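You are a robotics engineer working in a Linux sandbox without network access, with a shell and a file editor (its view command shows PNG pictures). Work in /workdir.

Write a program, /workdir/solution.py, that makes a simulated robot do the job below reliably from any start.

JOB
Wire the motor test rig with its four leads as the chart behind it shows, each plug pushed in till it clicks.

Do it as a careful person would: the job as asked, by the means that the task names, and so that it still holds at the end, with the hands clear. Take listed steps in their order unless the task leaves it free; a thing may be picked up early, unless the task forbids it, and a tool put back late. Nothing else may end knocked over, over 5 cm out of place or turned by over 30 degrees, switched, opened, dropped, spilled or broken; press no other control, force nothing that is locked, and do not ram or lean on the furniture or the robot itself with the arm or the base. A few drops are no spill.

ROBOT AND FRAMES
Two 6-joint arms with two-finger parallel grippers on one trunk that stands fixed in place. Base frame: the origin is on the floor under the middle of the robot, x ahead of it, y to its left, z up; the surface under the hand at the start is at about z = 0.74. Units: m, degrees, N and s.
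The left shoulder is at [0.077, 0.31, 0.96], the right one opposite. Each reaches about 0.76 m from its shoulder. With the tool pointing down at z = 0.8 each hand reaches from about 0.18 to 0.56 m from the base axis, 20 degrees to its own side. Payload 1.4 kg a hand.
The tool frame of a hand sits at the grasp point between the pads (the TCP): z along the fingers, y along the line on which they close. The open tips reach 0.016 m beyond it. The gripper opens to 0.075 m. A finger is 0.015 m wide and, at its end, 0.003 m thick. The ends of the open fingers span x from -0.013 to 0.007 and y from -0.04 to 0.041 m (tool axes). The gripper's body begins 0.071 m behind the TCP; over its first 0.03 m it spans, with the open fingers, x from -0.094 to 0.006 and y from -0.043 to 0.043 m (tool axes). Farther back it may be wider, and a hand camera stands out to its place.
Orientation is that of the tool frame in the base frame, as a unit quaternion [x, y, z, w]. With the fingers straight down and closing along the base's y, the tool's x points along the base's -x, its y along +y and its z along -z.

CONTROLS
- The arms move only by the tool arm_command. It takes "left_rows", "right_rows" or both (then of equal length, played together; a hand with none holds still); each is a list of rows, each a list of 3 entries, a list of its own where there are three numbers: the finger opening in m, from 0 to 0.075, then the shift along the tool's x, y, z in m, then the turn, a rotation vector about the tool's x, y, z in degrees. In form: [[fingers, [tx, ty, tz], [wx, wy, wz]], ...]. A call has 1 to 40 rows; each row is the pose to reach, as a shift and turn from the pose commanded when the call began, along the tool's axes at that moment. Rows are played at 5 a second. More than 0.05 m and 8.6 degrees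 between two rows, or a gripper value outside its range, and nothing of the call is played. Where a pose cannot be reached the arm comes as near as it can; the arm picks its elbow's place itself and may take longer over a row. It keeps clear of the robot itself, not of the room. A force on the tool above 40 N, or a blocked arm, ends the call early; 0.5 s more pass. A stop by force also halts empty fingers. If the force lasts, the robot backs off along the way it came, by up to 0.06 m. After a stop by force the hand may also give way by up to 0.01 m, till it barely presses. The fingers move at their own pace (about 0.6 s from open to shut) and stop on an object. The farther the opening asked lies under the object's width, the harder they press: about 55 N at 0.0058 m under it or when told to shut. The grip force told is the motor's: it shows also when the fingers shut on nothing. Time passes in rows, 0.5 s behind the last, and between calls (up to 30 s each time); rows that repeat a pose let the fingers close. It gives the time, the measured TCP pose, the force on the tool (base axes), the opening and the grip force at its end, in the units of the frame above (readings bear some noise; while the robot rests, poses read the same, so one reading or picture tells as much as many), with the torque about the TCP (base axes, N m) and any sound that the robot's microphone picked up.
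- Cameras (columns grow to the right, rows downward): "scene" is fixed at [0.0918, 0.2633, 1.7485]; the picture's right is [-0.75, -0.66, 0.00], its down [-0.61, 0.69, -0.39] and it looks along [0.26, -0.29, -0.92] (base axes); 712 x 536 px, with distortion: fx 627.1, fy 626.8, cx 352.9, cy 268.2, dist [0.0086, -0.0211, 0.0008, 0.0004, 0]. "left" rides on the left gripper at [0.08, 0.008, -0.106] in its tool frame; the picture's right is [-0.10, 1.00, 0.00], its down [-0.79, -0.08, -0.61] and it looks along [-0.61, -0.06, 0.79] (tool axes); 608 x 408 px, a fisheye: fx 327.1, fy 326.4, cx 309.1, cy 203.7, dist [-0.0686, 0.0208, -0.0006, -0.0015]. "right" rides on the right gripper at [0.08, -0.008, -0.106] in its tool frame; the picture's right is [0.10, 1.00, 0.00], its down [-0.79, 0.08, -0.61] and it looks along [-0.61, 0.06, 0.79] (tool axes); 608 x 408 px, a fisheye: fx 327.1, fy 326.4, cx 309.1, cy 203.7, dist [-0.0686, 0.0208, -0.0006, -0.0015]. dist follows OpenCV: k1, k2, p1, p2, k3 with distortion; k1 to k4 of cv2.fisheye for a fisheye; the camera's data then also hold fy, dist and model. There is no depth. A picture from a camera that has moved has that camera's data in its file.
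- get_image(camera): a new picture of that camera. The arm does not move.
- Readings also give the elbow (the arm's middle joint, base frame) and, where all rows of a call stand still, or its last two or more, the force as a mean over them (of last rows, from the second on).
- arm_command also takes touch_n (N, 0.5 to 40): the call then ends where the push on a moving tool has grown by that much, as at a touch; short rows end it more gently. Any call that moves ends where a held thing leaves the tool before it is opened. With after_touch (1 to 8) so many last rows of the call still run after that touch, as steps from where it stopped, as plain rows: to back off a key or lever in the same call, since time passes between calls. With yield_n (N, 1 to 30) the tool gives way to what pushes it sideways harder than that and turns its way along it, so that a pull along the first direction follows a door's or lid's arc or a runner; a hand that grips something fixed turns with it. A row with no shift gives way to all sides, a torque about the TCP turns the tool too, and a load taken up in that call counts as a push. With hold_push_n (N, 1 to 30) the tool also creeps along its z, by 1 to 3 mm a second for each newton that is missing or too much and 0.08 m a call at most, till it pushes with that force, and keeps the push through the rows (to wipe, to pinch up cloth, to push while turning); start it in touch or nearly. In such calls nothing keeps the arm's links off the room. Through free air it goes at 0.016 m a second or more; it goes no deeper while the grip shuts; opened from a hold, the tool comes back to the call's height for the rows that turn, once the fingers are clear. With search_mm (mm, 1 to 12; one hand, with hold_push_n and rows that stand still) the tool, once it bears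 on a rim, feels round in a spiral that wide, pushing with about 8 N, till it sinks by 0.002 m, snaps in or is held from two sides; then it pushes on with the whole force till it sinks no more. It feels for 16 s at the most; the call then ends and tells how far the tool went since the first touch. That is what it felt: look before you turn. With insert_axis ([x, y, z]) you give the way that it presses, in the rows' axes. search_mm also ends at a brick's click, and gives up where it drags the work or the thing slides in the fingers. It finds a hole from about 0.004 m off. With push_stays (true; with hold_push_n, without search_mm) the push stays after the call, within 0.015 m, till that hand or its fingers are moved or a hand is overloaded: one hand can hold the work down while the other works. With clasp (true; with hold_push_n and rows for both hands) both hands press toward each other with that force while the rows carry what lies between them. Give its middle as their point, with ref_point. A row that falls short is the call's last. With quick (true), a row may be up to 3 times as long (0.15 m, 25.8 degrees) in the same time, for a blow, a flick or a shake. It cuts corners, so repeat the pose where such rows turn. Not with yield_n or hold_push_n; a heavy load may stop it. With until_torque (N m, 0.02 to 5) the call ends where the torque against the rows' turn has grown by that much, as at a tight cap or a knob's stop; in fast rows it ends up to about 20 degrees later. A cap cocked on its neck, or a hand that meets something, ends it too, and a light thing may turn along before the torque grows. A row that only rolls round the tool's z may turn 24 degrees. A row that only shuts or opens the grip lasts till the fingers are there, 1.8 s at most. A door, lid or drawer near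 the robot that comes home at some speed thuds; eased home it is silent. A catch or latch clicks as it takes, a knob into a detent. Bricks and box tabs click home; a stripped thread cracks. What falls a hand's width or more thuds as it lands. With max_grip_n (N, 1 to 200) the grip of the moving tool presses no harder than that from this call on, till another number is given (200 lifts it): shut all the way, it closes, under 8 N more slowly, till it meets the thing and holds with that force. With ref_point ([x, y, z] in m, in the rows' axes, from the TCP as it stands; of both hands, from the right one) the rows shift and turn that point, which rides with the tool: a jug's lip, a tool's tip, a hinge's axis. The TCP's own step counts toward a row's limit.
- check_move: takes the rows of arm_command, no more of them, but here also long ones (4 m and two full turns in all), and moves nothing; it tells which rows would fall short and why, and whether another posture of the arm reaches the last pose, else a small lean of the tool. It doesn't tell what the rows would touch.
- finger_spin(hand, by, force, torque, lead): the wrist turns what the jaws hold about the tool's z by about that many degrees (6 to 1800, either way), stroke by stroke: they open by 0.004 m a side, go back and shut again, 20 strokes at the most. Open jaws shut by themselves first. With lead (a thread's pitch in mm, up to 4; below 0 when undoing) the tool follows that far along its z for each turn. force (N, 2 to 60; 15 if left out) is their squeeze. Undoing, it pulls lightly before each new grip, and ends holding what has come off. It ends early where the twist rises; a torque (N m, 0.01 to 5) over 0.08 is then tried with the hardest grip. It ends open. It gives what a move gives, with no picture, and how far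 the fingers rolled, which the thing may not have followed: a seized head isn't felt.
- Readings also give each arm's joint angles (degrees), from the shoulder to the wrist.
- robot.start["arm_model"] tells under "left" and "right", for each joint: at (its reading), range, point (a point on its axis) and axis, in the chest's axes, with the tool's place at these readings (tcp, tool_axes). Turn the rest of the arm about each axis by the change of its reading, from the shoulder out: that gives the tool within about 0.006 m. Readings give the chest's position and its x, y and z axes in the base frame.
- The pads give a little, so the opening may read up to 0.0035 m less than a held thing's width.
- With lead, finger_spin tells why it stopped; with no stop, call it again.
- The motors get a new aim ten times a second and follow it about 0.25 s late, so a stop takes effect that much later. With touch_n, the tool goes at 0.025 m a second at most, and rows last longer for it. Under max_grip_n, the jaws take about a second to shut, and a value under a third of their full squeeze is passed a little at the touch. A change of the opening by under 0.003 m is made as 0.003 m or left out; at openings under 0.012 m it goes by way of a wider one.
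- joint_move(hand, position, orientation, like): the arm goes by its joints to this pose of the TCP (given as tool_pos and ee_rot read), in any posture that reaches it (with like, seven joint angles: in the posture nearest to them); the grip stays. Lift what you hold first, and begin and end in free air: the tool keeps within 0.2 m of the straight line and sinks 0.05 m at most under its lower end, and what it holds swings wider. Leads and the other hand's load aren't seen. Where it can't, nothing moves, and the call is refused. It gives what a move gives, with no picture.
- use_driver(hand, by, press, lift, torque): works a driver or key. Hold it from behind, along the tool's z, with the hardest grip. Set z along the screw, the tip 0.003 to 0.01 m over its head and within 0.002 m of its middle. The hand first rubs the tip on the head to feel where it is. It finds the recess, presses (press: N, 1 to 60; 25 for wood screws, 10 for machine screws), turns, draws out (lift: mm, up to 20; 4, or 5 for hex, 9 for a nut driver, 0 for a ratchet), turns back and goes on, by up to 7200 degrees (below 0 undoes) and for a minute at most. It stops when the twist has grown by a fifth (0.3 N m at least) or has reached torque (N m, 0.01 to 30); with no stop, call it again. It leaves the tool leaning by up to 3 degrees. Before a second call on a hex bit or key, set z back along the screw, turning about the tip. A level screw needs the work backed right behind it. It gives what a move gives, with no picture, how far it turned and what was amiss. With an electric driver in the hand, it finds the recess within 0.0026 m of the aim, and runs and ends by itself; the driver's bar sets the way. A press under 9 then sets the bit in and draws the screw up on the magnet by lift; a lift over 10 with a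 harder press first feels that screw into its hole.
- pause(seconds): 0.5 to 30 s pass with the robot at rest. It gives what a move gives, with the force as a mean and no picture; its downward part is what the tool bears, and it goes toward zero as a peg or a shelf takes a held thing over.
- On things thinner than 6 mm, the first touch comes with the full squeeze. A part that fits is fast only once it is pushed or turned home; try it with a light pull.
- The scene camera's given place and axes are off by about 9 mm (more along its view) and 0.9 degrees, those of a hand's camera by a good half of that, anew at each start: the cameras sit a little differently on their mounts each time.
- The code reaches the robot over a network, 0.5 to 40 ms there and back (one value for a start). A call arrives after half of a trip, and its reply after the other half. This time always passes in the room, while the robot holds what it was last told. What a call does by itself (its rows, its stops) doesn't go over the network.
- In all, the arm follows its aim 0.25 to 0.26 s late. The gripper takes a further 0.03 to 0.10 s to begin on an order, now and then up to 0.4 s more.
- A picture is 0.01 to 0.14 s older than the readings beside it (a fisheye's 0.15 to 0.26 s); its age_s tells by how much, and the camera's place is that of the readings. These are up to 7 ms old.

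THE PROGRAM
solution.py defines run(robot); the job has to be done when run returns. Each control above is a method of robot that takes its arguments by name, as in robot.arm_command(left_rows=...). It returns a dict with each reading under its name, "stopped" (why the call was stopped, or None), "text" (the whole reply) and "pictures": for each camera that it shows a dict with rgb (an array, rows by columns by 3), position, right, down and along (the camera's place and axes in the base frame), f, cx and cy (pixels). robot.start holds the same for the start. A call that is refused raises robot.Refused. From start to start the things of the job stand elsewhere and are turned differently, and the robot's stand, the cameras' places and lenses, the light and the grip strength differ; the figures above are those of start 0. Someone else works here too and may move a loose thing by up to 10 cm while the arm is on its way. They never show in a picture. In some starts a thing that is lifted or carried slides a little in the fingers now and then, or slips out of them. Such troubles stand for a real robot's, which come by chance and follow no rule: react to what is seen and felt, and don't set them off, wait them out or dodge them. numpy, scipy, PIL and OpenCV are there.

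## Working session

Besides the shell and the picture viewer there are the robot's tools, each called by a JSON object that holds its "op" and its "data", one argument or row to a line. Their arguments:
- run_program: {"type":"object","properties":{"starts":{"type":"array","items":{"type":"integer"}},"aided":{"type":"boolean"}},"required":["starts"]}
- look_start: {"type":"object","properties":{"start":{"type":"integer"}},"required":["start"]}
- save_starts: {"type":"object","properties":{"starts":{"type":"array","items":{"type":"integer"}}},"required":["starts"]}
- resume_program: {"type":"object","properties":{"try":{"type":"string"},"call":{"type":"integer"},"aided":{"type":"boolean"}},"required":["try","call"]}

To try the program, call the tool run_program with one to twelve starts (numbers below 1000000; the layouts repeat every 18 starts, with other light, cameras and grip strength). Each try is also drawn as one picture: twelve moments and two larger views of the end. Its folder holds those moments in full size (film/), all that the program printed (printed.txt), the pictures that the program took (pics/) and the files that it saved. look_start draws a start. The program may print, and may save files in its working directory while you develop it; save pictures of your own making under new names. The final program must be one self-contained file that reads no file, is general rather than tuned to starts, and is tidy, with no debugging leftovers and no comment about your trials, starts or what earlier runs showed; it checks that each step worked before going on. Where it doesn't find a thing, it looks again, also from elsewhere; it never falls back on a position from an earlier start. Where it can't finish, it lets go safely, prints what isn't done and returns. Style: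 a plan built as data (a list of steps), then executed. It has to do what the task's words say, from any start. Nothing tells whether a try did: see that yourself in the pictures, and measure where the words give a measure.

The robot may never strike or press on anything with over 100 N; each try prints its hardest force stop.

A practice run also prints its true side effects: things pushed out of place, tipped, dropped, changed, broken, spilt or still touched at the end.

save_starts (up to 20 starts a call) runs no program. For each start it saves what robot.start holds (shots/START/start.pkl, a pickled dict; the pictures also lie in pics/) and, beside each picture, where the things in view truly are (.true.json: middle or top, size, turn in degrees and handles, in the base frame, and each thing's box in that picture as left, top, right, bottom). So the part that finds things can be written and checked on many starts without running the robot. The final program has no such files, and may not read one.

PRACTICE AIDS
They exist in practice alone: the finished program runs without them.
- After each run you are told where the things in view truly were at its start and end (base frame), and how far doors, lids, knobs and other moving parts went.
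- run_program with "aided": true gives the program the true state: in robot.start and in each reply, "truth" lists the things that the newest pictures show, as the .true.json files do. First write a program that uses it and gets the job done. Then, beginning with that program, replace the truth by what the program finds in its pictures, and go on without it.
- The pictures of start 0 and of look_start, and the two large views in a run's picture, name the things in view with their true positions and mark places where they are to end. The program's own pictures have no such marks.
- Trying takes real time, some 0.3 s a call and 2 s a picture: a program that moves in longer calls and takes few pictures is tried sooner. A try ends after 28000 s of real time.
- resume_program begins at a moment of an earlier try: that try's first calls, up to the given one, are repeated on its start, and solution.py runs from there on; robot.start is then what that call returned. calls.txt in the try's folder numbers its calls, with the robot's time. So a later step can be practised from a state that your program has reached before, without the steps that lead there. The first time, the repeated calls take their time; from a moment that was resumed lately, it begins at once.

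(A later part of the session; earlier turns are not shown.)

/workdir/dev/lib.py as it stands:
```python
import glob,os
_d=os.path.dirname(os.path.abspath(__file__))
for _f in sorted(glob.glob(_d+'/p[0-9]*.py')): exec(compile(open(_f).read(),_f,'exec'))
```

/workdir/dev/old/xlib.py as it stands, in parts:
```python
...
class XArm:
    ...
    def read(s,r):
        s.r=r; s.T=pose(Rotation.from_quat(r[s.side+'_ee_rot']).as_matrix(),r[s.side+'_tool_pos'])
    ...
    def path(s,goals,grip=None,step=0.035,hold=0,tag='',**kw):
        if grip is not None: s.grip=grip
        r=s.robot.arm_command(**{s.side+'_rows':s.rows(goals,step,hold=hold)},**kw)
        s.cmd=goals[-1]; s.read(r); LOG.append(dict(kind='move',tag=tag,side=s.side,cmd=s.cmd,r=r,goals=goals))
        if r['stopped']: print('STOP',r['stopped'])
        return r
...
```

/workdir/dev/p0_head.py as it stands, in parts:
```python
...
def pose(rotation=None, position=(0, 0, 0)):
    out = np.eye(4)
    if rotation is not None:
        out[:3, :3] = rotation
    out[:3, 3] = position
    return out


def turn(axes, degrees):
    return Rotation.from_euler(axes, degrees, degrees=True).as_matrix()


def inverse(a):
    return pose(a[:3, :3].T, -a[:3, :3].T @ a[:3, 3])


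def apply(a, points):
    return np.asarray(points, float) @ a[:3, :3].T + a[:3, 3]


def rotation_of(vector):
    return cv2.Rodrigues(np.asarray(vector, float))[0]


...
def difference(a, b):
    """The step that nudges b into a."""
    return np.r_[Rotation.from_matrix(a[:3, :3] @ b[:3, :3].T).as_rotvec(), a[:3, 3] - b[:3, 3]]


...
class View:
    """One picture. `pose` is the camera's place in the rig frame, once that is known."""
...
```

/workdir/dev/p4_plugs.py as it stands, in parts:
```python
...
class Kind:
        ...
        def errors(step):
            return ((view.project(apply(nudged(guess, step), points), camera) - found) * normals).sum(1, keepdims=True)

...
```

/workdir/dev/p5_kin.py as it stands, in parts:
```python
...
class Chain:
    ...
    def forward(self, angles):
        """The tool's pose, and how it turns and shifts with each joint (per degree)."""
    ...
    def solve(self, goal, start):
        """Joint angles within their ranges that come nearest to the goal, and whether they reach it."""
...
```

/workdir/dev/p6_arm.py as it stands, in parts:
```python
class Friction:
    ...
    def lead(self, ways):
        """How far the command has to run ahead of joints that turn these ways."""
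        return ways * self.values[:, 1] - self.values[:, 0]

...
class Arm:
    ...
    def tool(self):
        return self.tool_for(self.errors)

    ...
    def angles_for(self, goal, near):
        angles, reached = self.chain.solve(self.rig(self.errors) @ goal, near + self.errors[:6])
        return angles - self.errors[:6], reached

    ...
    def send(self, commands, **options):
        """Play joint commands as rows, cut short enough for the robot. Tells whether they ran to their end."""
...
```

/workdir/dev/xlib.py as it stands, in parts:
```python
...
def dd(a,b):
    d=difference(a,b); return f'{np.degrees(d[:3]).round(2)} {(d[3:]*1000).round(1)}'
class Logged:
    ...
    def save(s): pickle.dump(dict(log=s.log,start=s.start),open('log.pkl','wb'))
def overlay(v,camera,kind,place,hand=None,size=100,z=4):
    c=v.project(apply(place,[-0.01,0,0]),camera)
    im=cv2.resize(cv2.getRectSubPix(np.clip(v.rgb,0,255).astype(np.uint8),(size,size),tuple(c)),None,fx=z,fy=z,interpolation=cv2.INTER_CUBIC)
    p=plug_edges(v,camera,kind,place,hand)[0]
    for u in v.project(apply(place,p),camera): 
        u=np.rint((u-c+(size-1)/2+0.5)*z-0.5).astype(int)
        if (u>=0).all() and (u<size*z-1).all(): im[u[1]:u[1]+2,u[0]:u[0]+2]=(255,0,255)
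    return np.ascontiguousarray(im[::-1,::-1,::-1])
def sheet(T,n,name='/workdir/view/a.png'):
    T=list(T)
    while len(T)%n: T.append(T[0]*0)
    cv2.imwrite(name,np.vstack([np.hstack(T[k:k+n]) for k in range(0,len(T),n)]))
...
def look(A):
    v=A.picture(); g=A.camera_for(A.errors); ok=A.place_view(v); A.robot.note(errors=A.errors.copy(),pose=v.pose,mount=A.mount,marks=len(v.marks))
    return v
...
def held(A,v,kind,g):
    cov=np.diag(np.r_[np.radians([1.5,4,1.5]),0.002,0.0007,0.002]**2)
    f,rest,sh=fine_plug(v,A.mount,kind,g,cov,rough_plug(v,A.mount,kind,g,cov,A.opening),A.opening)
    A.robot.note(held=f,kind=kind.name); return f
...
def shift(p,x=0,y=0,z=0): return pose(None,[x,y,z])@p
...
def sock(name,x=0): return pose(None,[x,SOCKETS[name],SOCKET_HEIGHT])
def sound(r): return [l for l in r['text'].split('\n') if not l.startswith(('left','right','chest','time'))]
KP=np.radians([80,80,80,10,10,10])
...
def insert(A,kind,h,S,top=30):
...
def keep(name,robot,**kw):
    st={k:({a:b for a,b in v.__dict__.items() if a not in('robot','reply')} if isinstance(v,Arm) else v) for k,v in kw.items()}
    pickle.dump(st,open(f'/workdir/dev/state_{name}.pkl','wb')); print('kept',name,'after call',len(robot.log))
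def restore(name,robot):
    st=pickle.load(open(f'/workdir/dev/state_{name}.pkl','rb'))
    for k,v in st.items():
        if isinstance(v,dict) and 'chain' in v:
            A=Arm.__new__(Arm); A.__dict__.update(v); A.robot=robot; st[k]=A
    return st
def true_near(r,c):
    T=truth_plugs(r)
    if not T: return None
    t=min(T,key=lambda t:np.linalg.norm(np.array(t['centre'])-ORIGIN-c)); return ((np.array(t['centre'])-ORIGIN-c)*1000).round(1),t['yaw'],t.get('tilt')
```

```bash
cd /workdir; cat >> dev/xlib.py <<'E'
def push_lead(A,q,F,point):
    T,J=A.chain.forward(q+A.errors[:6]); J=np.degrees(J); f=A.rig(A.errors)[:3,:3]@np.array(F,float)
    return J.T@np.r_[np.cross(T[:3,:3]@point,f),f]/KP
def tap(A,goal,back=0.012,n=6,corr=np.zeros(6)):
    q=A.angles_for(goal,A.angles)[0]; q0=A.angles_for(shift(goal,x=-back),q)[0]
    ways=np.where(q>=q0,1.,-1.); extra=np.maximum(0,0.5-np.abs(q-q0)/2)
    s=q0-ways*extra
    away=np.where(s>=A.angles,1.,-1.)
    cb=[A.angles+(s-A.angles)*t+A.friction.lead(away) for t in (0.25,0.5,0.75,1,1)]
    cf=[q0+(q-q0)*t-ways*extra*max(0,1-2*t)+A.friction.lead(ways)+corr for t in np.arange(1,n+1)/n]
    A.send(cb+cf+cf[-1:]*2); return q,ways
E
cat > solution.py <<'E'
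import sys; sys.path.insert(0,'/workdir/dev')
from xlib import *
def run(robot):
    robot=Logged(robot)
    try: work(robot)
    finally: robot.save()
def work(robot):
    st=restore('red',robot); A,h=st['A'],st['h']; kind=RED; S='DRIVER POWER'
    print('h',(h[:3,3]*1000).round(1),A.friction.values.round(2).T)
    corr=np.zeros(6)
    for k in range(8):
        g=sock(S,-0.018)@inverse(h)
        q,ways=tap(A,g,corr=corr); e=q-A.angles; v=look(A); h2=held(A,v,kind,h)
        print(k,ways,e.round(2),dd(A.tool@h,sock(S)),dd(A.tool@h2,sock(S)),true_near(robot.log[-1]['r'],apply(sock(S),[(kind.nose[0]-0.036)/2,0,0])))
        corr+=e*(0.9 if k<2 else 0)
    for k in range(6):
        g=sock(S,-0.008)@inverse(h)
        q,ways=tap(A,g,corr=corr); e=q-A.angles; v=look(A); h2=held(A,v,kind,h)
        print(k,e.round(2),A.force,dd(A.tool@h,sock(S)),dd(A.tool@h2,sock(S)),true_near(robot.log[-1]['r'],apply(sock(S),[(kind.nose[0]-0.036)/2,0,0])))
E
```

```text
(no output)
```

{"op": "resume_program", "data": {
  "try": "009_start0",
  "call": 23,
  "aided": true
}}

```text
start 0: the program ran to its end; ended at 70 s after 28 calls; force stops 0; side effects: rig meter lead a is still touched; picture: runs/010_start0/film.png
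truly, at the start (base frame, m): red lead middle [0.333, 0.035, 0.743]; red lead plug middle [0.436, 0.068, 0.745], turned -87.0 degrees; red lead plug middle [0.438, 0.01, 0.745], turned -87.0 degrees; red lead middle [0.285, -0.237, 0.743]; red lead plug middle [0.392, -0.221, 0.745], turned -97.0 degrees; red lead plug middle [0.385, -0.279, 0.745], turned -97.0 degrees; blue lead middle [0.269, -0.138, 0.743]; blue lead plug middle [0.37, -0.094, 0.746], turned -82.0 degrees; blue lead plug middle [0.379, -0.152, 0.746], turned -82.0 degrees; black lead middle [0.272, 0.209, 0.743]; black lead plug middle [0.38, 0.202, 0.745], turned -110.0 degrees; black lead plug middle [0.361, 0.147, 0.745], turned -109.0 degrees; arm board middle [0.397, -0.425, 0.748], turned -90.0 degrees; orange motor arm middle [0.3, -0.423, 0.771], turned -88.0 degrees; blue motor arm middle [0.365, -0.423, 0.771], turned -89.0 degrees; orange motor arm middle [0.429, -0.423, 0.771], turned -91.0 degrees
truly, at the end (base frame, m): red lead middle [0.333, 0.035, 0.743]; red lead plug middle [0.436, 0.068, 0.745], turned -87.0 degrees; red lead plug middle [0.438, 0.01, 0.745], turned -87.0 degrees; red lead middle [0.346, -0.135, 0.757]; red lead plug middle [0.467, -0.106, 0.781], turned -89.0 degrees; red lead plug middle [0.404, -0.243, 0.746], turned -135.0 degrees; blue lead middle [0.269, -0.138, 0.743]; blue lead plug middle [0.37, -0.094, 0.746], turned -82.0 degrees; blue lead plug middle [0.379, -0.152, 0.746], turned -82.0 degrees; black lead middle [0.272, 0.209, 0.743]; black lead plug middle [0.38, 0.202, 0.745], turned -110.0 degrees; black lead plug middle [0.361, 0.147, 0.745], turned -109.0 degrees; arm board middle [0.397, -0.425, 0.748], turned -90.0 degrees; orange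 motor arm middle [0.429, -0.423, 0.771], turned -91.0 degrees; blue motor arm middle [0.494, -0.423, 0.771], turned -92.0 degrees; blue motor arm middle [0.365, -0.423, 0.771], turned -89.0 degrees
 -0.21 -0.1 ] [-19.3   0.8   0.4] [-0.02 -0.11 -0.02] [-19.    0.9   0.3] (array([-15. ,   2. ,  -0.7]), -89.0, 90)
1 [-1.  1. -1.  1. -1. -1.] [ 0.1  -0.09  0.48 -0.52 -0.21  0.28] [-0.32 -0.01 -0.02] [-16.4  -1.1   1.2] [-0.23 -0.19  0.05] [-16.5  -1.    1.2] (array([-12. ,   0. ,   0.3]), -89.0, 90)
2 [-1.  1. -1.  1. -1. -1.] [-0.14  0.04 -0.28  0.38 -0.29 -0.2 ] [-0.08 -0.21 -0.18] [-18.6  -0.1  -0.6] [ 0.14 -0.2  -0.01] [-18.4   0.   -0.6] (array([-14. ,   1. ,  -1.7]), -89.0, 90)
3 [-1.  1. -1.  1. -1. -1.] [ 0.17  0.27 -0.45  0.25  0.23 -0.16] [ 0.29  0.01 -0.17] [-18.7  -1.    0. ] [ 0.3   0.11 -0.06] [-18.5  -0.9  -0. ] (array([-14. ,   0. ,  -0.7]), -89.0, 90)
4 [-1.  1. -1.  1. -1. -1.] [ 0.02  0.09 -0.4   0.53  0.11 -0.12] [ 0.28 -0.1  -0.1 ] [-18.5  -0.2  -0.4] [ 0.45 -0.05  0.06] [-18.5  -0.1  -0.4] (array([-14. ,   1. ,  -1.7]), -89.0, 90)
5 [-1.  1. -1.  1. -1. -1.] [ 0.33  0.26 -0.26  0.1   0.31  0.3 ] [0.11 0.05 0.05] [-17.9  -2.    0.6] [ 0.21 -0.12  0.07] [-17.4  -1.8   0.4] (array([-14. ,  -1. ,  -0.7]), -89.0, 90)
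6 [-1.  1. -1.  1. -1. -1.] [ 0.27  0.15 -0.17  0.07  0.2  -0.01] [ 0.2   0.03 -0.12] [-17.7  -1.3   0.4] [ 0.26 -0.13 -0.11] [-17.2  -1.2   0.2] (array([-14. ,  -1. ,  -0.7]), -89.0, 90)
7 [-1.  1. -1.  1. -1. -1.] [ 0.09  0.21 -0.19 -0.07 -0.06 -0.09] [ 0.01  0.03 -0.22] [-18.5  -1.2   0.4] [ 0.06  0.02 -0.19] [-18.2  -1.2   0.3] (array([-14. ,  -1. ,  -0.7]), -89.0, 90)
0 [-0.03  0.12 -0.52 -0.73  0.28 -0.03] [-8.1 -3.8  1.2] [-0.34  1.16  0.23] [-14.4  -1.8  -3.4] [-0.16  1.14  0.34] [-14.   -1.7  -3.5] (array([-10. ,  -1. ,  -3.7]), -89.0, 89)
1 [-0.02  0.2  -0.63 -0.63  0.58  0.11] [-8.8 -3.4  1.9] [-0.19  1.14  0.36] [-14.3  -1.7  -3. ] [-0.04  1.12  0.49] [-14.1  -1.6  -3. ] (array([-10. ,  -1. ,  -3.7]), -89.0, 89)
2 [ 0.01  0.2  -0.62 -0.74  0.31  0.04] [-8.7 -2.8  2.4] [-0.37  1.14  0.24] [-14.4  -2.3  -3.2] [-0.27  1.14  0.44] [-14.2  -2.2  -3.2] (array([-10. ,  -2. ,  -3.7]), -89.0, 89)
3 [-0.18  0.73 -0.43 -0.94  0.27  0.11] [-9.4 -3.3  3.6] [-0.18  0.64  0.37] [-12.9  -0.4   1.8] [-0.02  0.78  0.73] [-12.8  -0.2   1.5] (array([-9. ,  0. ,  1.3]), -89.0, 90)
4 [-0.1   0.8  -0.51 -0.86  0.34  0.02] [-10.1  -3.7   4.6] [-0.05  0.65  0.37] [-13.   -0.3   1.8] [0.05 0.86 0.71] [-12.8  -0.1   1.5] (array([-9. ,  0. ,  1.3]), -89.0, 90)
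5 [ 0.06  0.83 -0.83 -0.81  0.47  0.19] [-10.2  -4.1   4.2] [-0.21  0.89  0.31] [-14.   -2.6   0.3] [-0.29 -0.18  0.65] [-13.5  -2.4   0.3] (array([-10. ,  -2. ,   0.3]), -89.0, 90)
```

```bash
cd /workdir/dev; cat > t22.py <<'E'
from xlib import *
D=pickle.load(open('../runs/010_start0/log.pkl','rb'))
P=[e for e in D['log'] if e['name']=='get_image']; T=[]
for i in (1,7,8,11,12,13):
    e=P[i]; v=View(e['r']['pictures']['right']); v.rgb=255*(v.rgb/170)**0.7
    T.append(overlay(v,e['mount'],RED,e['held'],0.0198,size=84,z=7))
sheet(T,3)
E
python t22.py
```

```text
(no output)
```

View /workdir/view/a.png

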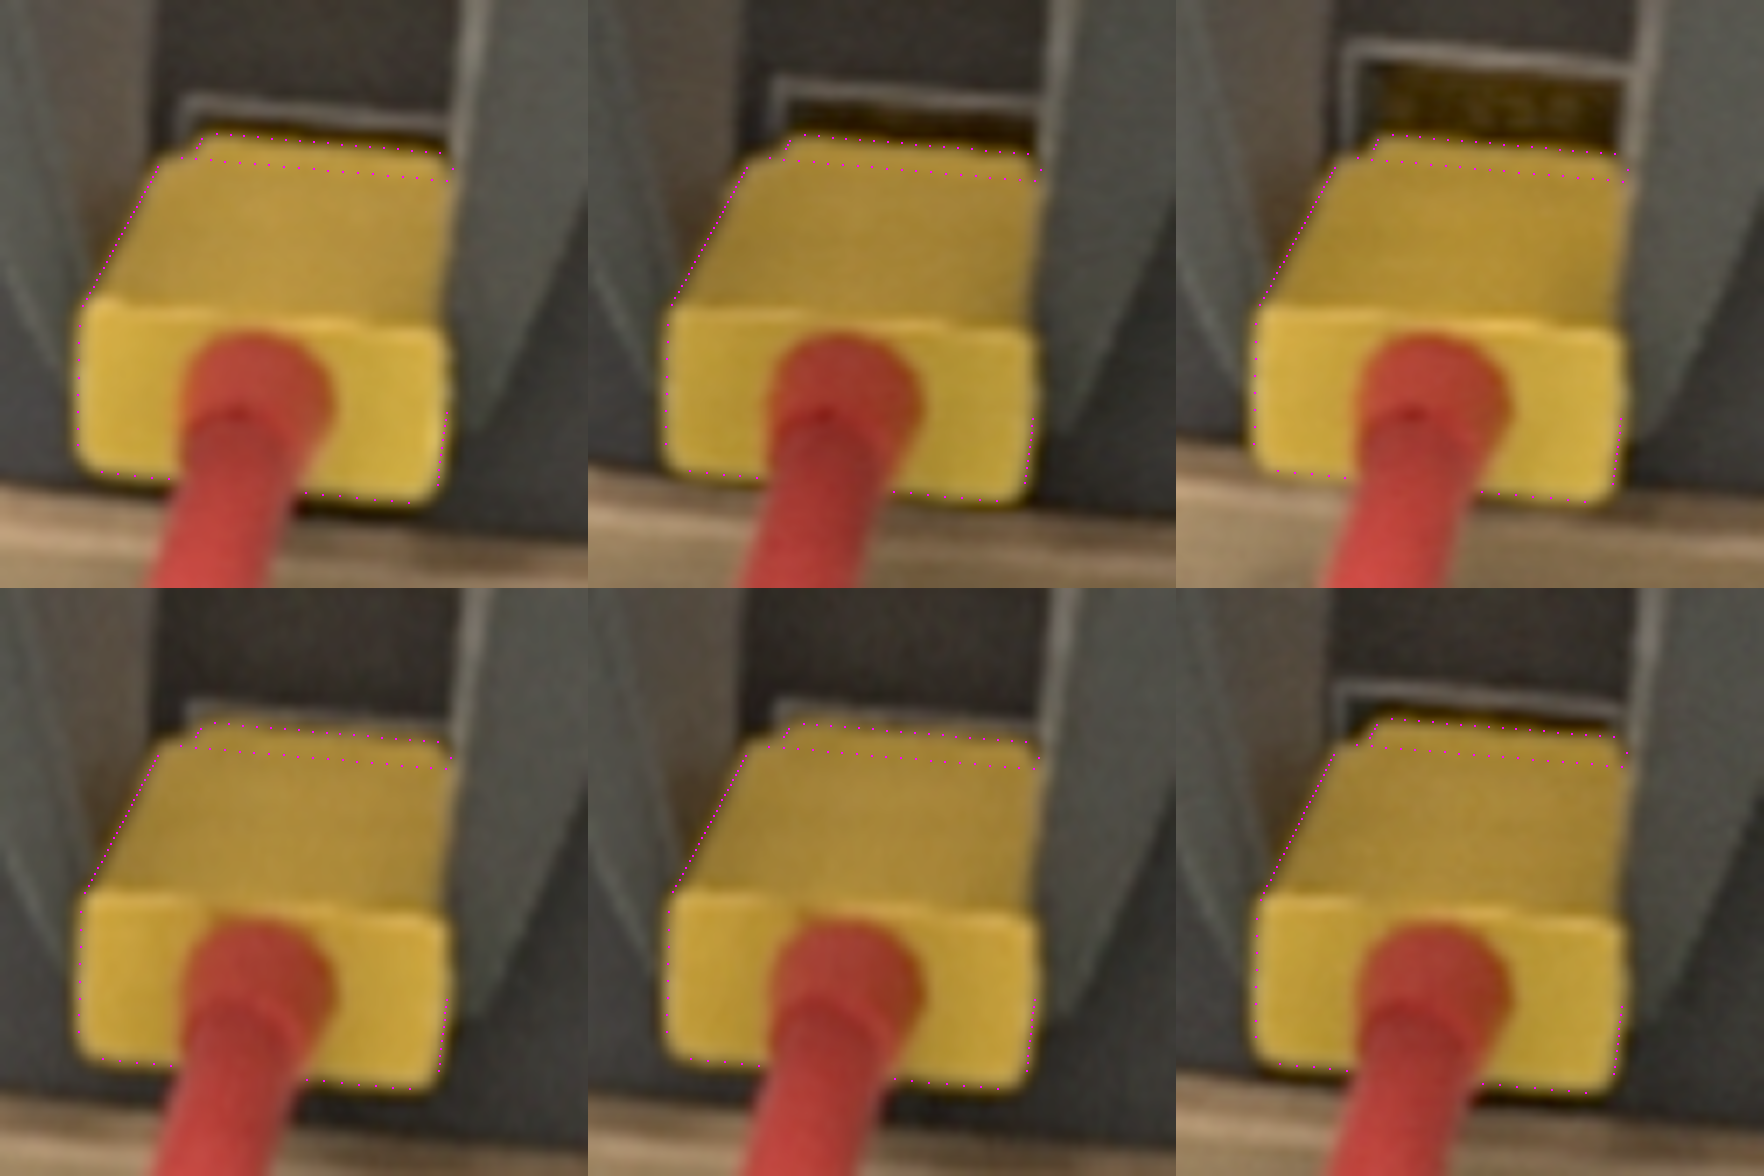

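```bash
cd /workdir; cat > solution.py <<'E'
import sys; sys.path.insert(0,'/workdir/dev')
from xlib import *
def run(robot):
    robot=Logged(robot)
    try: work(robot)
    finally: robot.save()
def work(robot):
    st=restore('red',robot); A,h=st['A'],st['h']; kind=RED; S='DRIVER POWER'
    tr=lambda:true_near(robot.log[-1]['r'],apply(sock(S),[(kind.nose[0]-0.036)/2,0,0]))
    corr=np.zeros(6); aim=np.array([0,0.0011])
    for k in range(12):
        g=shift(sock(S,-0.0115),y=aim[0],z=aim[1])@inverse(h)
        q,ways=tap(A,g,corr=corr); e=q-A.angles; v=look(A); h2=held(A,v,kind,h); p=A.tool@h2
        print(k,e.round(2),A.force,dd(p,sock(S)),tr())
        if (A.tool@h)[0,3]>-0.0133: break
        aim-=0.6*(p[1:3,3]-sock(S)[1:3,3]-[0,0.0011])
    keep('red_in',robot,A=A,h=h)
    for F in range(2,31,2):
        p=A.tool@h; g=pose(None,p[:3,3]+[0.002,0,0])@inverse(h)
        q=A.angles_for(g,A.angles)[0]; q2=A.angles_for(shift(g,x=0.002),q)[0]
        c=q+A.friction.lead(np.clip((q2-q)/0.05,-1,1))+push_lead(A,q,[F,0,0],h[:3,3])
        A.send([A.command+(c-A.command)*k for k in (0.5,1)]+[c]*2)
        v=look(A); h2=held(A,v,kind,h); print('F',F,A.force,sound(A.reply),dd(A.tool@h2,sock(S)),tr(),(c-A.angles).round(1))
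        if A.reply['stopped'] or 'click' in A.reply['text']: break
E
```

```text
(no output)
```

{"op": "resume_program", "data": {
  "try": "009_start0",
  "call": 23,
  "aided": true
}}

```text
start 0: the program ran to its end; ended at 79 s after 44 calls; force stops 0; side effects: rig meter lead a is still touched; picture: runs/011_start0/film.png
truly, at the start (base frame, m): red lead middle [0.333, 0.035, 0.743]; red lead plug middle [0.436, 0.068, 0.745], turned -87.0 degrees; red lead plug middle [0.438, 0.01, 0.745], turned -87.0 degrees; red lead middle [0.285, -0.237, 0.743]; red lead plug middle [0.392, -0.221, 0.745], turned -97.0 degrees; red lead plug middle [0.385, -0.279, 0.745], turned -97.0 degrees; blue lead middle [0.269, -0.138, 0.743]; blue lead plug middle [0.37, -0.094, 0.746], turned -82.0 degrees; blue lead plug middle [0.379, -0.152, 0.746], turned -82.0 degrees; black lead middle [0.272, 0.209, 0.743]; black lead plug middle [0.38, 0.202, 0.745], turned -110.0 degrees; black lead plug middle [0.361, 0.147, 0.745], turned -109.0 degrees; arm board middle [0.397, -0.425, 0.748], turned -90.0 degrees; orange motor arm middle [0.3, -0.423, 0.771], turned -88.0 degrees; blue motor arm middle [0.365, -0.423, 0.771], turned -89.0 degrees; orange motor arm middle [0.429, -0.423, 0.771], turned -91.0 degrees
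truly, at the end (base frame, m): red lead middle [0.333, 0.035, 0.743]; red lead plug middle [0.436, 0.068, 0.745], turned -87.0 degrees; red lead plug middle [0.438, 0.01, 0.745], turned -87.0 degrees; red lead middle [0.349, -0.134, 0.757]; red lead plug middle [0.473, -0.105, 0.781], turned -89.0 degrees; red lead plug middle [0.404, -0.245, 0.746], turned -135.0 degrees; blue lead middle [0.269, -0.138, 0.743]; blue lead plug middle [0.37, -0.094, 0.746], turned -82.0 degrees; blue lead plug middle [0.379, -0.152, 0.746], turned -82.0 degrees; black lead middle [0.272, 0.209, 0.743]; black lead plug middle [0.38, 0.202, 0.745], turned -110.0 degrees; black lead plug middle [0.361, 0.147, 0.745], turned -109.0 degrees; arm board middle [0.397, -0.425, 0.748], turned -90.0 degrees; blue motor arm middle [0.494, -0.423, 0.771], turned -92.0 degrees; orange motor arm middle [0.429, -0.423, 0.771], turned -91.0 degrees; blue motor arm middle [0.365, -0.423, 0.771], turned -89.0 degrees
, -89.0, 90)
5 [-0.08  0.56 -0.37 -0.4  -0.29  0.13] [-8.5 -2.9  2.4] [-0.27  0.05  0.22] [-13.4  -0.9   1.7] (array([-9. ,  0. ,  1.3]), -89.0, 90)
6 [ 0.02  0.61 -0.29 -0.56 -0.09  0.05] [-9.6 -3.3  3.1] [0.15 0.3  0.24] [-13.3  -0.5   1.6] (array([-9. ,  0. ,  1.3]), -89.0, 90)
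7 [-0.18  0.54 -0.09 -0.78 -0.31 -0.24] [-7.8 -4.3  3.3] [-0.44 -0.34 -0.04] [-12.9   0.5   1.4] (array([-9. ,  1. ,  1.3]), -89.0, 91)
8 [-0.34  0.35 -0.11 -0.61 -0.38 -0.16] [-9.  -3.7  2.5] [-0.55 -0.89  0.1 ] [-13.6   1.3   0.2] (array([-10. ,   2. ,  -0.7]), -89.0, 90)
9 [-0.24  0.6  -0.48 -0.14 -0.17  0.01] [-8.6 -3.8  2.4] [-0.07 -0.47  0.49] [-13.4   0.7   1.5] (array([-10. ,   1. ,   1.3]), -89.0, 91)
10 [-0.16  0.57 -0.42 -0.16 -0.2   0.09] [-8.8 -2.9  2.2] [-0.49 -1.15  0.54] [-12.9  -0.6   1.2] (array([-9. ,  0. ,  0.3]), -89.0, 92)
11 [-0.1   0.52 -0.32 -0.31 -0.03  0.23] [-8.3 -3.9  0.9] [-0.02 -1.37  0.74] [-12.9  -0.    1.2] (array([-9. ,  0. ,  0.3]), -89.0, 92)
kept red_in after call 24
F 2 [-6.9 -1.6  1.3] [] [-0.14 -0.81  0.65] [-12.6  -0.1   1.2] (array([-9. ,  0. ,  0.3]), -89.0, 91) [-0.6  0.8 -1.5 -2.   0.7 -0.6]
F 4 [-7.9 -2.1  1.2] [] [-0.33 -0.66  0.98] [-12.4  -0.3   1.2] (array([-9. ,  0. ,  0.3]), -89.0, 91) [-0.8  0.7 -2.1 -4.2  1.7 -0.3]
F 6 [-11.2  -2.5   0.6] [] [-0.39 -0.59  0.79] [-12.3  -0.5   1.2] (array([-8. ,  0. ,  0.3]), -89.0, 91) [-1.1  0.4 -2.6 -6.6  2.4 -0.5]
F 8 [-10.9  -1.8  -0.3] [] [-0.09 -0.17  0.87] [-11.7  -0.9   1.2] (array([-8. , -1. ,  0.3]), -89.0, 92) [-1.4  0.2 -3.1 -8.7  3.2 -0.4]
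F 10 [-16.2  -3.3   0.2] [] [-0.16  0.53  0.87] [-10.6  -0.9   0.7] (array([-6. , -1. ,  0.3]), -89.0, 92) [ -1.7  -0.   -3.8 -10.7   4.1  -0.6]
F 12 [-19.1  -4.6  -1.2] [] [-0.06  0.75  0.87] [-10.2  -1.    0.6] (array([-6. , -1. ,  0.3]), -89.0, 92) [ -2.   -0.1  -4.5 -12.9   4.8  -0.6]
F 14 [-18.9  -2.9  -1.2] [] [0.07 0.89 0.97] [-9.9 -1.   0.7] (array([-6. , -1. ,  0.3]), -89.0, 92) [ -2.3  -0.3  -5.  -15.4   5.7  -0.6]
F 16 [-23.   -2.5   0.2] [] [0.23 1.34 0.92] [-9.7 -0.9  0.6] (array([-5. , -1. ,  0.3]), -89.0, 92) [ -2.6  -0.6  -5.4 -17.8   6.4  -0.7]
F 18 [-24.   -2.6  -0.7] [] [0.21 1.37 0.94] [-9.4 -1.   0.4] (array([-5. , -1. ,  0.3]), -89.0, 92) [ -2.9  -0.7  -6.2 -19.8   7.3  -0.7]
F 20 [-1.1  0.2  0. ] ['stops so far: 1', 'stopped in row 4 (right hand): the arm was blocked; the commanded pose is now the measured one'] [0.18 2.1  0.86] [-9.8 -0.7  0.4] (array([-4. , -1. ,  0.3]), -89.0, 92) [ -3.6  -1.1  -6.6 -22.9   8.6  -0.9]
```

```bash
cd /workdir; head -30 runs/011_start0/calls.txt | tail -12; tail -3 runs/011_start0/calls.txt; head -8 runs/011_start0/printed.txt; python - <<'E'
import pickle,numpy as np
D=pickle.load(open('runs/009_start0/log.pkl','rb'))
m=D['start']['arm_model']['right']
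for k,v in m.items(): print(k,np.round(v,3).tolist())
E
```

```text
19 22.0 s get_image
20 23.8 s arm_command
21 23.9 s get_image
22 25.3 s arm_command
23 25.3 s get_image
24 28.4 s arm_command
25 28.4 s get_image
26 31.6 s arm_command
27 31.7 s get_image
28 34.9 s arm_command
29 34.9 s get_image
30 38.1 s arm_command
65 76.8 s get_image
66 78.8 s arm_command
67 78.8 s get_image
0 [-0.4   0.27 -0.38 -0.04 -0.39 -0.27] [-7.5 -3.5  1.6] [0.07 0.33 0.22] [-14.    1.    1.4] (array([-10. ,   1. ,   0.3]), -89.0, 90)
1 [-0.12  0.33  0.1  -1.01 -0.18 -0.16] [-8.7 -3.3  1.3] [-0.26  1.04  0.37] [-13.8  -1.2   1.9] (array([-9. , -1. ,  1.3]), -89.0, 90)
2 [-0.21  0.48 -0.25 -0.45 -0.31  0.  ] [-7.6 -3.1  2.2] [-0.22  0.61  0.41] [-13.7  -0.5   1.8] (array([-9. ,  0. ,  1.3]), -89.0, 90)
3 [-0.17  0.41 -0.45 -0.06 -0.14 -0.01] [-8.6 -3.7  1.4] [0.08 0.37 0.55] [-13.8   0.4   0.8] (array([-9. ,  1. ,  0.3]), -89.0, 90)
4 [-0.13  0.48 -0.26 -0.37 -0.24 -0.07] [-8.5 -3.1  2.1] [0.05 0.32 0.31] [-13.3  -0.3   1.6] (array([-9. ,  0. ,  1.3]), -89.0, 90)
5 [-0.08  0.56 -0.37 -0.4  -0.29  0.13] [-8.5 -2.9  2.4] [-0.27  0.05  0.22] [-13.4  -0.9   1.7] (array([-9. ,  0. ,  1.3]), -89.0, 90)
6 [ 0.02  0.61 -0.29 -0.56 -0.09  0.05] [-9.6 -3.3  3.1] [0.15 0.3  0.24] [-13.3  -0.5   1.6] (array([-9. ,  0. ,  1.3]), -89.0, 90)
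7 [-0.18  0.54 -0.09 -0.78 -0.31 -0.24] [-7.8 -4.3  3.3] [-0.44 -0.34 -0.04] [-12.9   0.5   1.4] (array([-9. ,  1. ,  1.3]), -89.0, 91)
at [27.71, 10.5, 0.0, 82.84, 86.59, 89.27, 26.89]
range [[-148.0, 173.0], [-88.0, 118.0], [0.0, 0.0], [2.0, 175.0], [-88.0, 88.0], [2.0, 178.0], [-118.0, 118.0]]
point [[0.06, -0.3, -0.041], [0.078, -0.291, 0.0], [0.078, -0.291, 0.0], [0.12, -0.268, 0.26], [0.34, -0.153, 0.305], [0.375, -0.135, 0.231], [0.34, -0.152, 0.196]]
axis [[0.0, 0.0, 1.0], [-0.465, 0.885, 0.0], [0.0, 0.0, 0.0], [-0.465, 0.885, 0.0], [-0.465, 0.885, 0.0], [-0.885, -0.465, -0.001], [-0.005, 0.012, -1.0]]Traceback (most recent call last):
  File "<stdin>", line 4, in <module>
    return _wrapfunc(a, 'round', decimals=decimals, out=out)
    return _wrapit(obj, method, *args, **kwds)
    result = getattr(arr, method)(*args, **kwds)
numpy._core._exceptions._UFuncOutputCastingError: Cannot cast ufunc 'multiply' output from dtype('float64') to dtype('bool') with casting rule 'same_kind'
```

View /workdir/runs/011_start0/film.png

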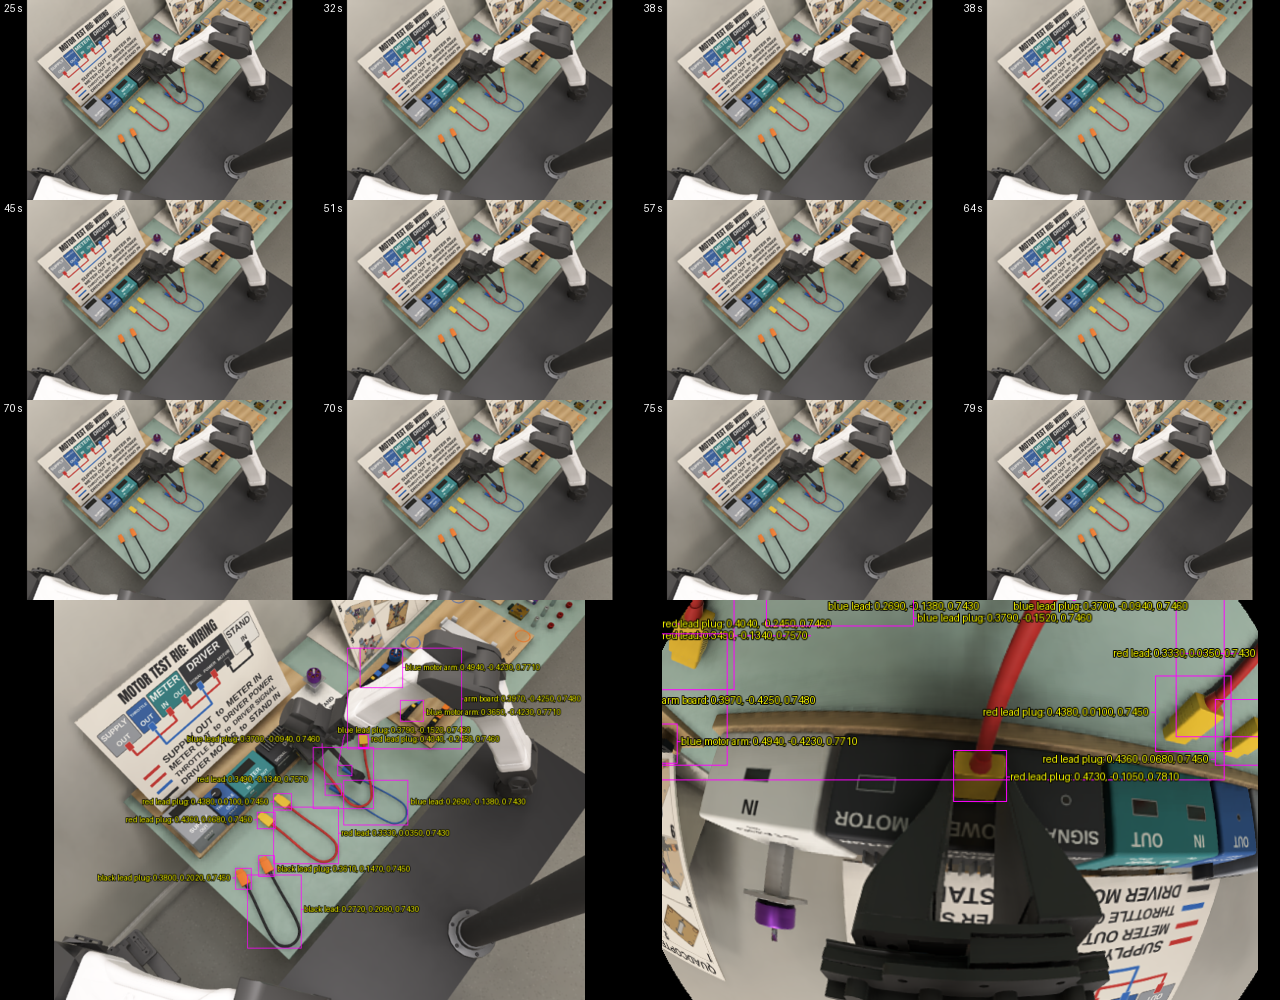

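```bash
cd /workdir; cat > solution.py <<'E'
import sys; sys.path.insert(0,'/workdir/dev')
from xlib import *
def run(robot):
    robot=Logged(robot)
    try: work(robot)
    finally: robot.save()
def work(robot):
    st=restore('red_in',robot); A,h=st['A'],st['h']; kind=RED; S='DRIVER POWER'
    tr=lambda:true_near(robot.log[-1]['r'],apply(sock(S),[(kind.nose[0]-0.036)/2,0,0]))
    def cmd(F,rot=(0,0,0),lat=(0,0)):
        p=A.tool@h; g=pose(turn('xyz',rot),p[:3,3]+[0.002,0,0])@inverse(h)
        q=A.angles_for(g,A.angles)[0]; q2=A.angles_for(shift(g,x=0.002),q)[0]
        return q+A.friction.lead(np.clip((q2-q)/0.05,-1,1))+push_lead(A,q,[F,*lat],h[:3,3])
    def go(c,tag):
        A.send([A.command+(c-A.command)*k for k in (0.5,1)]+[c]*2)
        v=look(A); h2=held(A,v,kind,h); print(tag,A.force,sound(A.reply),dd(A.tool@h2,sock(S)),tr(),(c-A.angles).round(1))
        return A.reply['stopped'] or 'click' in A.reply['text']
    for F in (5,10,14):
        go(cmd(F,(0,1,-0.5)),F)
    for rot in ((0,3,0),(0,-1,0),(0,1,-2),(0,1,2),(0,1,0),(0,4,-1),(0,-2,-1),(0,1,-1),(2,1,-1),(-2,1,-1),(0,1,-1)):
        if go(cmd(14,rot),rot): return
    for lat in ((0,3),(0,-3),(3,0),(-3,0),(0,0)):
        if go(cmd(14,(0,1,-1),lat),lat): return
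E
```

```text
(no output)
```

{"op": "resume_program", "data": {
  "try": "011_start0",
  "call": 47,
  "aided": true
}}

```text
start 0: the program ran to its end; ended at 72 s after 10 calls; force stops 0; side effects: rig meter lead a is still touched; picture: runs/012_start0/film.png
truly, at the start (base frame, m): red lead middle [0.333, 0.035, 0.743]; red lead plug middle [0.436, 0.068, 0.745], turned -87.0 degrees; red lead plug middle [0.438, 0.01, 0.745], turned -87.0 degrees; red lead middle [0.285, -0.237, 0.743]; red lead plug middle [0.392, -0.221, 0.745], turned -97.0 degrees; red lead plug middle [0.385, -0.279, 0.745], turned -97.0 degrees; blue lead middle [0.269, -0.138, 0.743]; blue lead plug middle [0.37, -0.094, 0.746], turned -82.0 degrees; blue lead plug middle [0.379, -0.152, 0.746], turned -82.0 degrees; black lead middle [0.272, 0.209, 0.743]; black lead plug middle [0.38, 0.202, 0.745], turned -110.0 degrees; black lead plug middle [0.361, 0.147, 0.745], turned -109.0 degrees; arm board middle [0.397, -0.425, 0.748], turned -90.0 degrees; orange motor arm middle [0.3, -0.423, 0.771], turned -88.0 degrees; blue motor arm middle [0.365, -0.423, 0.771], turned -89.0 degrees; orange motor arm middle [0.429, -0.423, 0.771], turned -91.0 degrees
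truly, at the end (base frame, m): red lead middle [0.333, 0.035, 0.743]; red lead plug middle [0.436, 0.068, 0.745], turned -87.0 degrees; red lead plug middle [0.438, 0.01, 0.745], turned -87.0 degrees; red lead middle [0.35, -0.134, 0.758]; red lead plug middle [0.473, -0.105, 0.782], turned -89.0 degrees; red lead plug middle [0.404, -0.244, 0.746], turned -136.0 degrees; blue lead middle [0.269, -0.138, 0.743]; blue lead plug middle [0.37, -0.094, 0.746], turned -82.0 degrees; blue lead plug middle [0.379, -0.152, 0.746], turned -82.0 degrees; black lead middle [0.272, 0.209, 0.743]; black lead plug middle [0.38, 0.202, 0.745], turned -110.0 degrees; black lead plug middle [0.361, 0.147, 0.745], turned -109.0 degrees; arm board middle [0.397, -0.425, 0.748], turned -90.0 degrees; blue motor arm middle [0.494, -0.423, 0.771], turned -92.0 degrees; orange motor arm middle [0.429, -0.423, 0.771], turned -91.0 degrees; blue motor arm middle [0.365, -0.423, 0.771], turned -89.0 degrees
5 [-13.7  -3.8   0.5] [] [-0.58 -0.16  0.59] [-12.3  -0.3   1.3] (array([-9. ,  0. ,  1.3]), -89.0, 91) [-1.   0.7 -2.8 -4.6  1.7 -0.1]
10 [-13.   -2.3  -0.2] [] [-0.04  0.61  0.53] [-11.1  -0.8   1.1] (array([-7. , -1. ,  1.3]), -89.0, 91) [ -1.7   0.1  -4.1 -10.2   3.7  -0.2]
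14 [-20.9  -3.   -0.4] [] [-0.18  1.41  0.47] [-9.9 -0.8  0.7] (array([-6. , -1. ,  1.3]), -89.0, 91) [ -2.3  -0.4  -5.1 -14.9   5.3  -0.4]
(0, 3, 0) [-23.7  -3.1   0.4] [] [-0.1   3.65  0.9 ] [-9.4 -1.   1. ] (array([-5. , -1. ,  1.3]), -89.0, 89) [ -2.5  -0.1  -5.8 -14.8   5.3  -0.6]
(0, -1, 0) [-0.6  1.1  0.7] ['stops so far: 1', 'stopped in row 4 (right hand): the arm was blocked; the commanded pose is now the measured one'] [-0.17  3.72  0.94] [-8.8 -0.8  0.5] (array([-4. , -1. ,  1.3]), -89.0, 90) [ -2.1  -1.4  -2.  -20.    7.4  -0.8]
```

```bash
cd /workdir/dev; cat > t23.py <<'E'
from xlib import *
D=pickle.load(open('../runs/007_start0/log.pkl','rb'))
class R: start=D['start']
A=Arm(R,'right')
def meas(r): return pose(Rotation.from_quat(r['right_ee_rot']).as_matrix(),r['right_tool_pos'])
C=meas(D['start']); prev=C
for i,e in enumerate(D['log']):
    if e['name']!='arm_command': continue
    row=e['kw']['right_rows'][-1]; C=C@pose(rotation_of(np.radians(row[2])),row[1]); M=meas(e['r']); A.read(e['r'])
    d=difference(C,M); qc=A.chain.solve(C,A.angles)[0]
    if np.linalg.norm(d[3:])>0.04: print(i,len(e['kw']['right_rows']),round(np.linalg.norm(d[3:]),4),round(np.degrees(np.linalg.norm(d[:3])),1),(qc-A.angles).round(1),A.angles.round(0),e['r']['stopped'])
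    if e['r']['stopped']: C=M
E
python t23.py; python - <<'E'
import sys; sys.path.insert(0,'/workdir/dev')
from xlib import *
st=restore('red_in',None); A=st['A']
for err in ([-2.9,-0.7,-6.2,-19.8,7.3,-0.7],[-3.6,-1.1,-6.6,-22.9,8.6,-0.9],[-2.1,-1.4,-2,-20,7.4,-0.8]):
    d=difference(A.chain.forward(A.angles+err)[0],A.chain.forward(A.angles)[0]); print(np.linalg.norm(d[3:]),np.degrees(np.linalg.norm(d[:3])))
print(A.angles)
E
```

```text
27 5 0.0481 9.4 [-1.4  0.3 -2.2 -6.8  2.9 -0.3] [ 36.  37. 104.   9. 109.  32.] None
29 5 0.0703 14.0 [ -1.9   0.   -2.8 -10.1   4.4  -0.4] [ 36.  37. 104.  10. 109.  32.] None
31 5 0.0933 18.7 [ -2.5  -0.3  -3.6 -13.3   6.   -0.4] [ 36.  37. 104.   9. 109.  32.] None
33 5 0.1158 23.3 [ -3.1  -0.6  -4.2 -16.6   7.5  -0.5] [ 36.  37. 104.   9. 110.  32.] None
35 5 0.1382 28.0 [ -3.6  -0.9  -4.9 -19.8   9.2  -0.3] [ 36.  37. 104.   9. 110.  32.] None
37 5 0.1607 32.6 [ -4.1  -1.1  -5.9 -22.7  10.7  -0.3] [ 36.  37. 104.   9. 110.  32.] None
39 5 0.1889 38.5 [ -5.1  -1.4  -6.6 -26.5  13.1  -0.2] [ 36.  37. 104.  10. 109.  32.] stopped in row 5 (right hand): the arm was blocked; the commanded pose is now the measured one
73 5 0.0465 8.7 [-0.9  0.7 -2.6 -6.8  1.2 -0.6] [ 31.  32. 112.   5. 108.  26.] None
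75 5 0.0695 13.3 [ -1.3   0.5  -3.5 -10.    2.6  -0.6] [ 31.  32. 112.   5. 108.  26.] None
77 5 0.0926 18.1 [ -1.7   0.2  -4.2 -13.5   3.9  -0.5] [ 31.  32. 112.   5. 108.  26.] None
79 5 0.1164 23.0 [ -2.2  -0.2  -4.9 -17.    5.2  -0.4] [ 31.  32. 112.   5. 108.  26.] None
81 5 0.1396 27.7 [ -2.6  -0.5  -5.6 -20.4   6.6  -0.5] [ 31.  32. 112.   5. 108.  26.] None
83 5 0.1678 33.6 [ -3.3  -0.9  -6.6 -24.5   8.5  -0.4] [ 31.  32. 112.   5. 107.  26.] stopped in row 5 (right hand): the arm was blocked; the commanded pose is now the measured one
0.14481336815131532 28.093682000299648
0.16532311451812326 32.32700546416944
0.11487741686530457 24.767988177672297
[ 30.05066856  32.16610257 112.12944022   3.86537915 105.49066779  24.75766602]
```

```bash
cd /workdir; cat > solution.py <<'E'
import sys; sys.path.insert(0,'/workdir/dev')
from xlib import *
def run(robot):
    robot=Logged(robot)
    try: work(robot)
    finally: robot.save()
def work(robot):
    st=restore('red_in',robot); A,h=st['A'],st['h']; kind=RED; S='DRIVER POWER'
    tr=lambda:true_near(robot.log[-1]['r'],apply(sock(S),[(kind.nose[0]-0.036)/2,0,0]))
    def cmd(F,rot=(0,0,0),lat=(0,0)):
        p=A.tool@h; g=pose(turn('xyz',rot),p[:3,3]+[0.002,0,0])@inverse(h)
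        q=A.angles_for(g,A.angles)[0]; q2=A.angles_for(shift(g,x=0.002),q)[0]
        return q+A.friction.lead(np.clip((q2-q)/0.05,-1,1))+push_lead(A,q,[F,*lat],h[:3,3])
    for F in (12,16,20,22,24,26,28,30):
        lo,hi=cmd(2,(0,1.5,-0.5)),cmd(F,(0,1.5,-0.5)); n=int(F/3)
        A.send([lo+(hi-lo)*k/n for k in range(n+1)]+[hi]*3+[lo])
        v=look(A); h2=held(A,v,kind,h); print(F,A.reply['time'],A.force,sound(A.reply),dd(A.tool@h2,sock(S)),tr())
        if A.reply['stopped'] or 'click' in A.reply['text']: break
    print(A.reply['text'],{k:v for k,v in A.reply.items() if k not in('pictures','truth','text')})
E
```

```text
(no output)
```

{"op": "resume_program", "data": {
  "try": "011_start0",
  "call": 47,
  "aided": true
}}

```text
start 0: the program ran to its end; ended at 85 s after 12 calls; force stops 0; side effects: rig meter lead a is still touched; picture: runs/013_start0/film.png
truly, at the start (base frame, m): red lead middle [0.333, 0.035, 0.743]; red lead plug middle [0.436, 0.068, 0.745], turned -87.0 degrees; red lead plug middle [0.438, 0.01, 0.745], turned -87.0 degrees; red lead middle [0.285, -0.237, 0.743]; red lead plug middle [0.392, -0.221, 0.745], turned -97.0 degrees; red lead plug middle [0.385, -0.279, 0.745], turned -97.0 degrees; blue lead middle [0.269, -0.138, 0.743]; blue lead plug middle [0.37, -0.094, 0.746], turned -82.0 degrees; blue lead plug middle [0.379, -0.152, 0.746], turned -82.0 degrees; black lead middle [0.272, 0.209, 0.743]; black lead plug middle [0.38, 0.202, 0.745], turned -110.0 degrees; black lead plug middle [0.361, 0.147, 0.745], turned -109.0 degrees; arm board middle [0.397, -0.425, 0.748], turned -90.0 degrees; orange motor arm middle [0.3, -0.423, 0.771], turned -88.0 degrees; blue motor arm middle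 [0.365, -0.423, 0.771], turned -89.0 degrees; orange motor arm middle [0.429, -0.423, 0.771], turned -91.0 degrees
truly, at the end (base frame, m): red lead middle [0.333, 0.035, 0.743]; red lead plug middle [0.436, 0.068, 0.745], turned -87.0 degrees; red lead plug middle [0.438, 0.01, 0.745], turned -87.0 degrees; red lead middle [0.353, -0.133, 0.758]; red lead plug middle [0.477, -0.104, 0.782], turned -89.0 degrees; red lead plug middle [0.405, -0.245, 0.746], turned -137.0 degrees; blue lead middle [0.269, -0.138, 0.743]; blue lead plug middle [0.37, -0.094, 0.746], turned -82.0 degrees; blue lead plug middle [0.379, -0.152, 0.746], turned -82.0 degrees; black lead middle [0.272, 0.209, 0.743]; black lead plug middle [0.38, 0.202, 0.745], turned -110.0 degrees; black lead plug middle [0.361, 0.147, 0.745], turned -109.0 degrees; arm board middle [0.397, -0.425, 0.748], turned -90.0 degrees; blue motor arm middle [0.494, -0.423, 0.771], turned -92.0 degrees; orange motor arm middle [0.429, -0.423, 0.771], turned -91.0 degrees; blue motor arm middle [0.365, -0.423, 0.771], turned -89.0 degrees
 [] [-0.16  3.56  0.79] [-9.  -0.9  0.7] (array([-5. , -1. ,  1.3]), -89.0, 90)
22 77.4 [-4.5 -1.2  2.4] ['heard: snap'] [0.02 3.12 0.44] [-4.5 -0.6  0.6] (array([-0. ,  0. ,  1.3]), -89.0, 91)
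24 81.7 [-10.4  -3.4   5.1] [] [-0.17  3.31  0.37] [-4.3 -0.7  0.5] (array([-0. ,  0. ,  1.3]), -89.0, 90)
26 84.7 [-0.3  1.8  0.7] ['stops so far: 1', 'stopped in row 13 (right hand): the arm was blocked; the commanded pose is now the measured one'] [-0.24  3.34  0.51] [-4.3 -0.6  0.6] (array([-0. ,  0. ,  1.3]), -89.0, 90)
time: 84.7
left_tool_pos: [0.2743, 0.4456, 0.9813]
left_ee_rot: [-0.005, 1.0, 0.004, -0.006]
left_ft_force: [0.0, 0.2, -0.3]
left_wrist_torque: [0.01, 0.0, 0.04]
left_opening: 0.0749
left_gripper_force: 0.1
left_joint angles: [-29.1, 5.6, 0.0, 98.5, 76.2, 90.7, -28.5]
left_elbow: [0.1001, 0.322, 1.2231]
right_tool_pos: [0.4699, -0.1018, 0.7976]
right_ee_rot: [-0.001, 0.957, 0.009, 0.291]
right_ft_force: [-0.3, 1.8, 0.7]
right_wrist_torque: [-0.16, 0.0, -0.08]
right_opening: 0.0198
right_gripper_force: 55.3
right_joint angles: [28.9, 33.9, 0.0, 107.8, 7.5, 104.6, 24.7]
right_elbow: [0.207, -0.2189, 1.1789]
right joints allow a turn about the tool's z of: [90.0, -150.0]
chest position: [0.0001, -0.0001, 0.96]
chest axes: [[1.0, 0.0, 0.0001], [0.0, 1.0, 0.0], [-0.0001, 0.0, 1.0]]
stops so far: 1
stopped in row 13 (right hand): the arm was blocked; the commanded pose is now the measured one {'stopped': 'stopped in row 13 (right hand): the arm was blocked; the commanded pose is now the measured one', 'time': 84.7, 'left_tool_pos': [0.2743, 0.4456, 0.9813], 'left_ee_rot': [-0.005, 1.0, 0.004, -0.006], 'left_ft_force': [0.0, 0.2, -0.3], 'left_wrist_torque': [0.01, 0.0, 0.04], 'left_opening': 0.0749, 'left_gripper_force': 0.1, 'left_joint angles': [-29.1, 5.6, 0.0, 98.5, 76.2, 90.7, -28.5], 'left_elbow': [0.1001, 0.322, 1.2231], 'right_tool_pos': [0.4699, -0.1018, 0.7976], 'right_ee_rot': [-0.001, 0.957, 0.009, 0.291], 'right_ft_force': [-0.3, 1.8, 0.7], 'right_wrist_torque':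 [-0.16, 0.0, -0.08], 'right_opening': 0.0198, 'right_gripper_force': 55.3, 'right_joint angles': [28.9, 33.9, 0.0, 107.8, 7.5, 104.6, 24.7], 'right_elbow': [0.207, -0.2189, 1.1789], "right joints allow a turn about the tool's z of": [90.0, -150.0], 'chest position': [0.0001, -0.0001, 0.96], 'chest axes': [[1.0, 0.0, 0.0001], [0.0, 1.0, 0.0], [-0.0001, 0.0, 1.0]], 'stops so far': 1, 'stopped in row 13 (right hand)': 'the arm was blocked; the commanded pose is now the measured one'}
```

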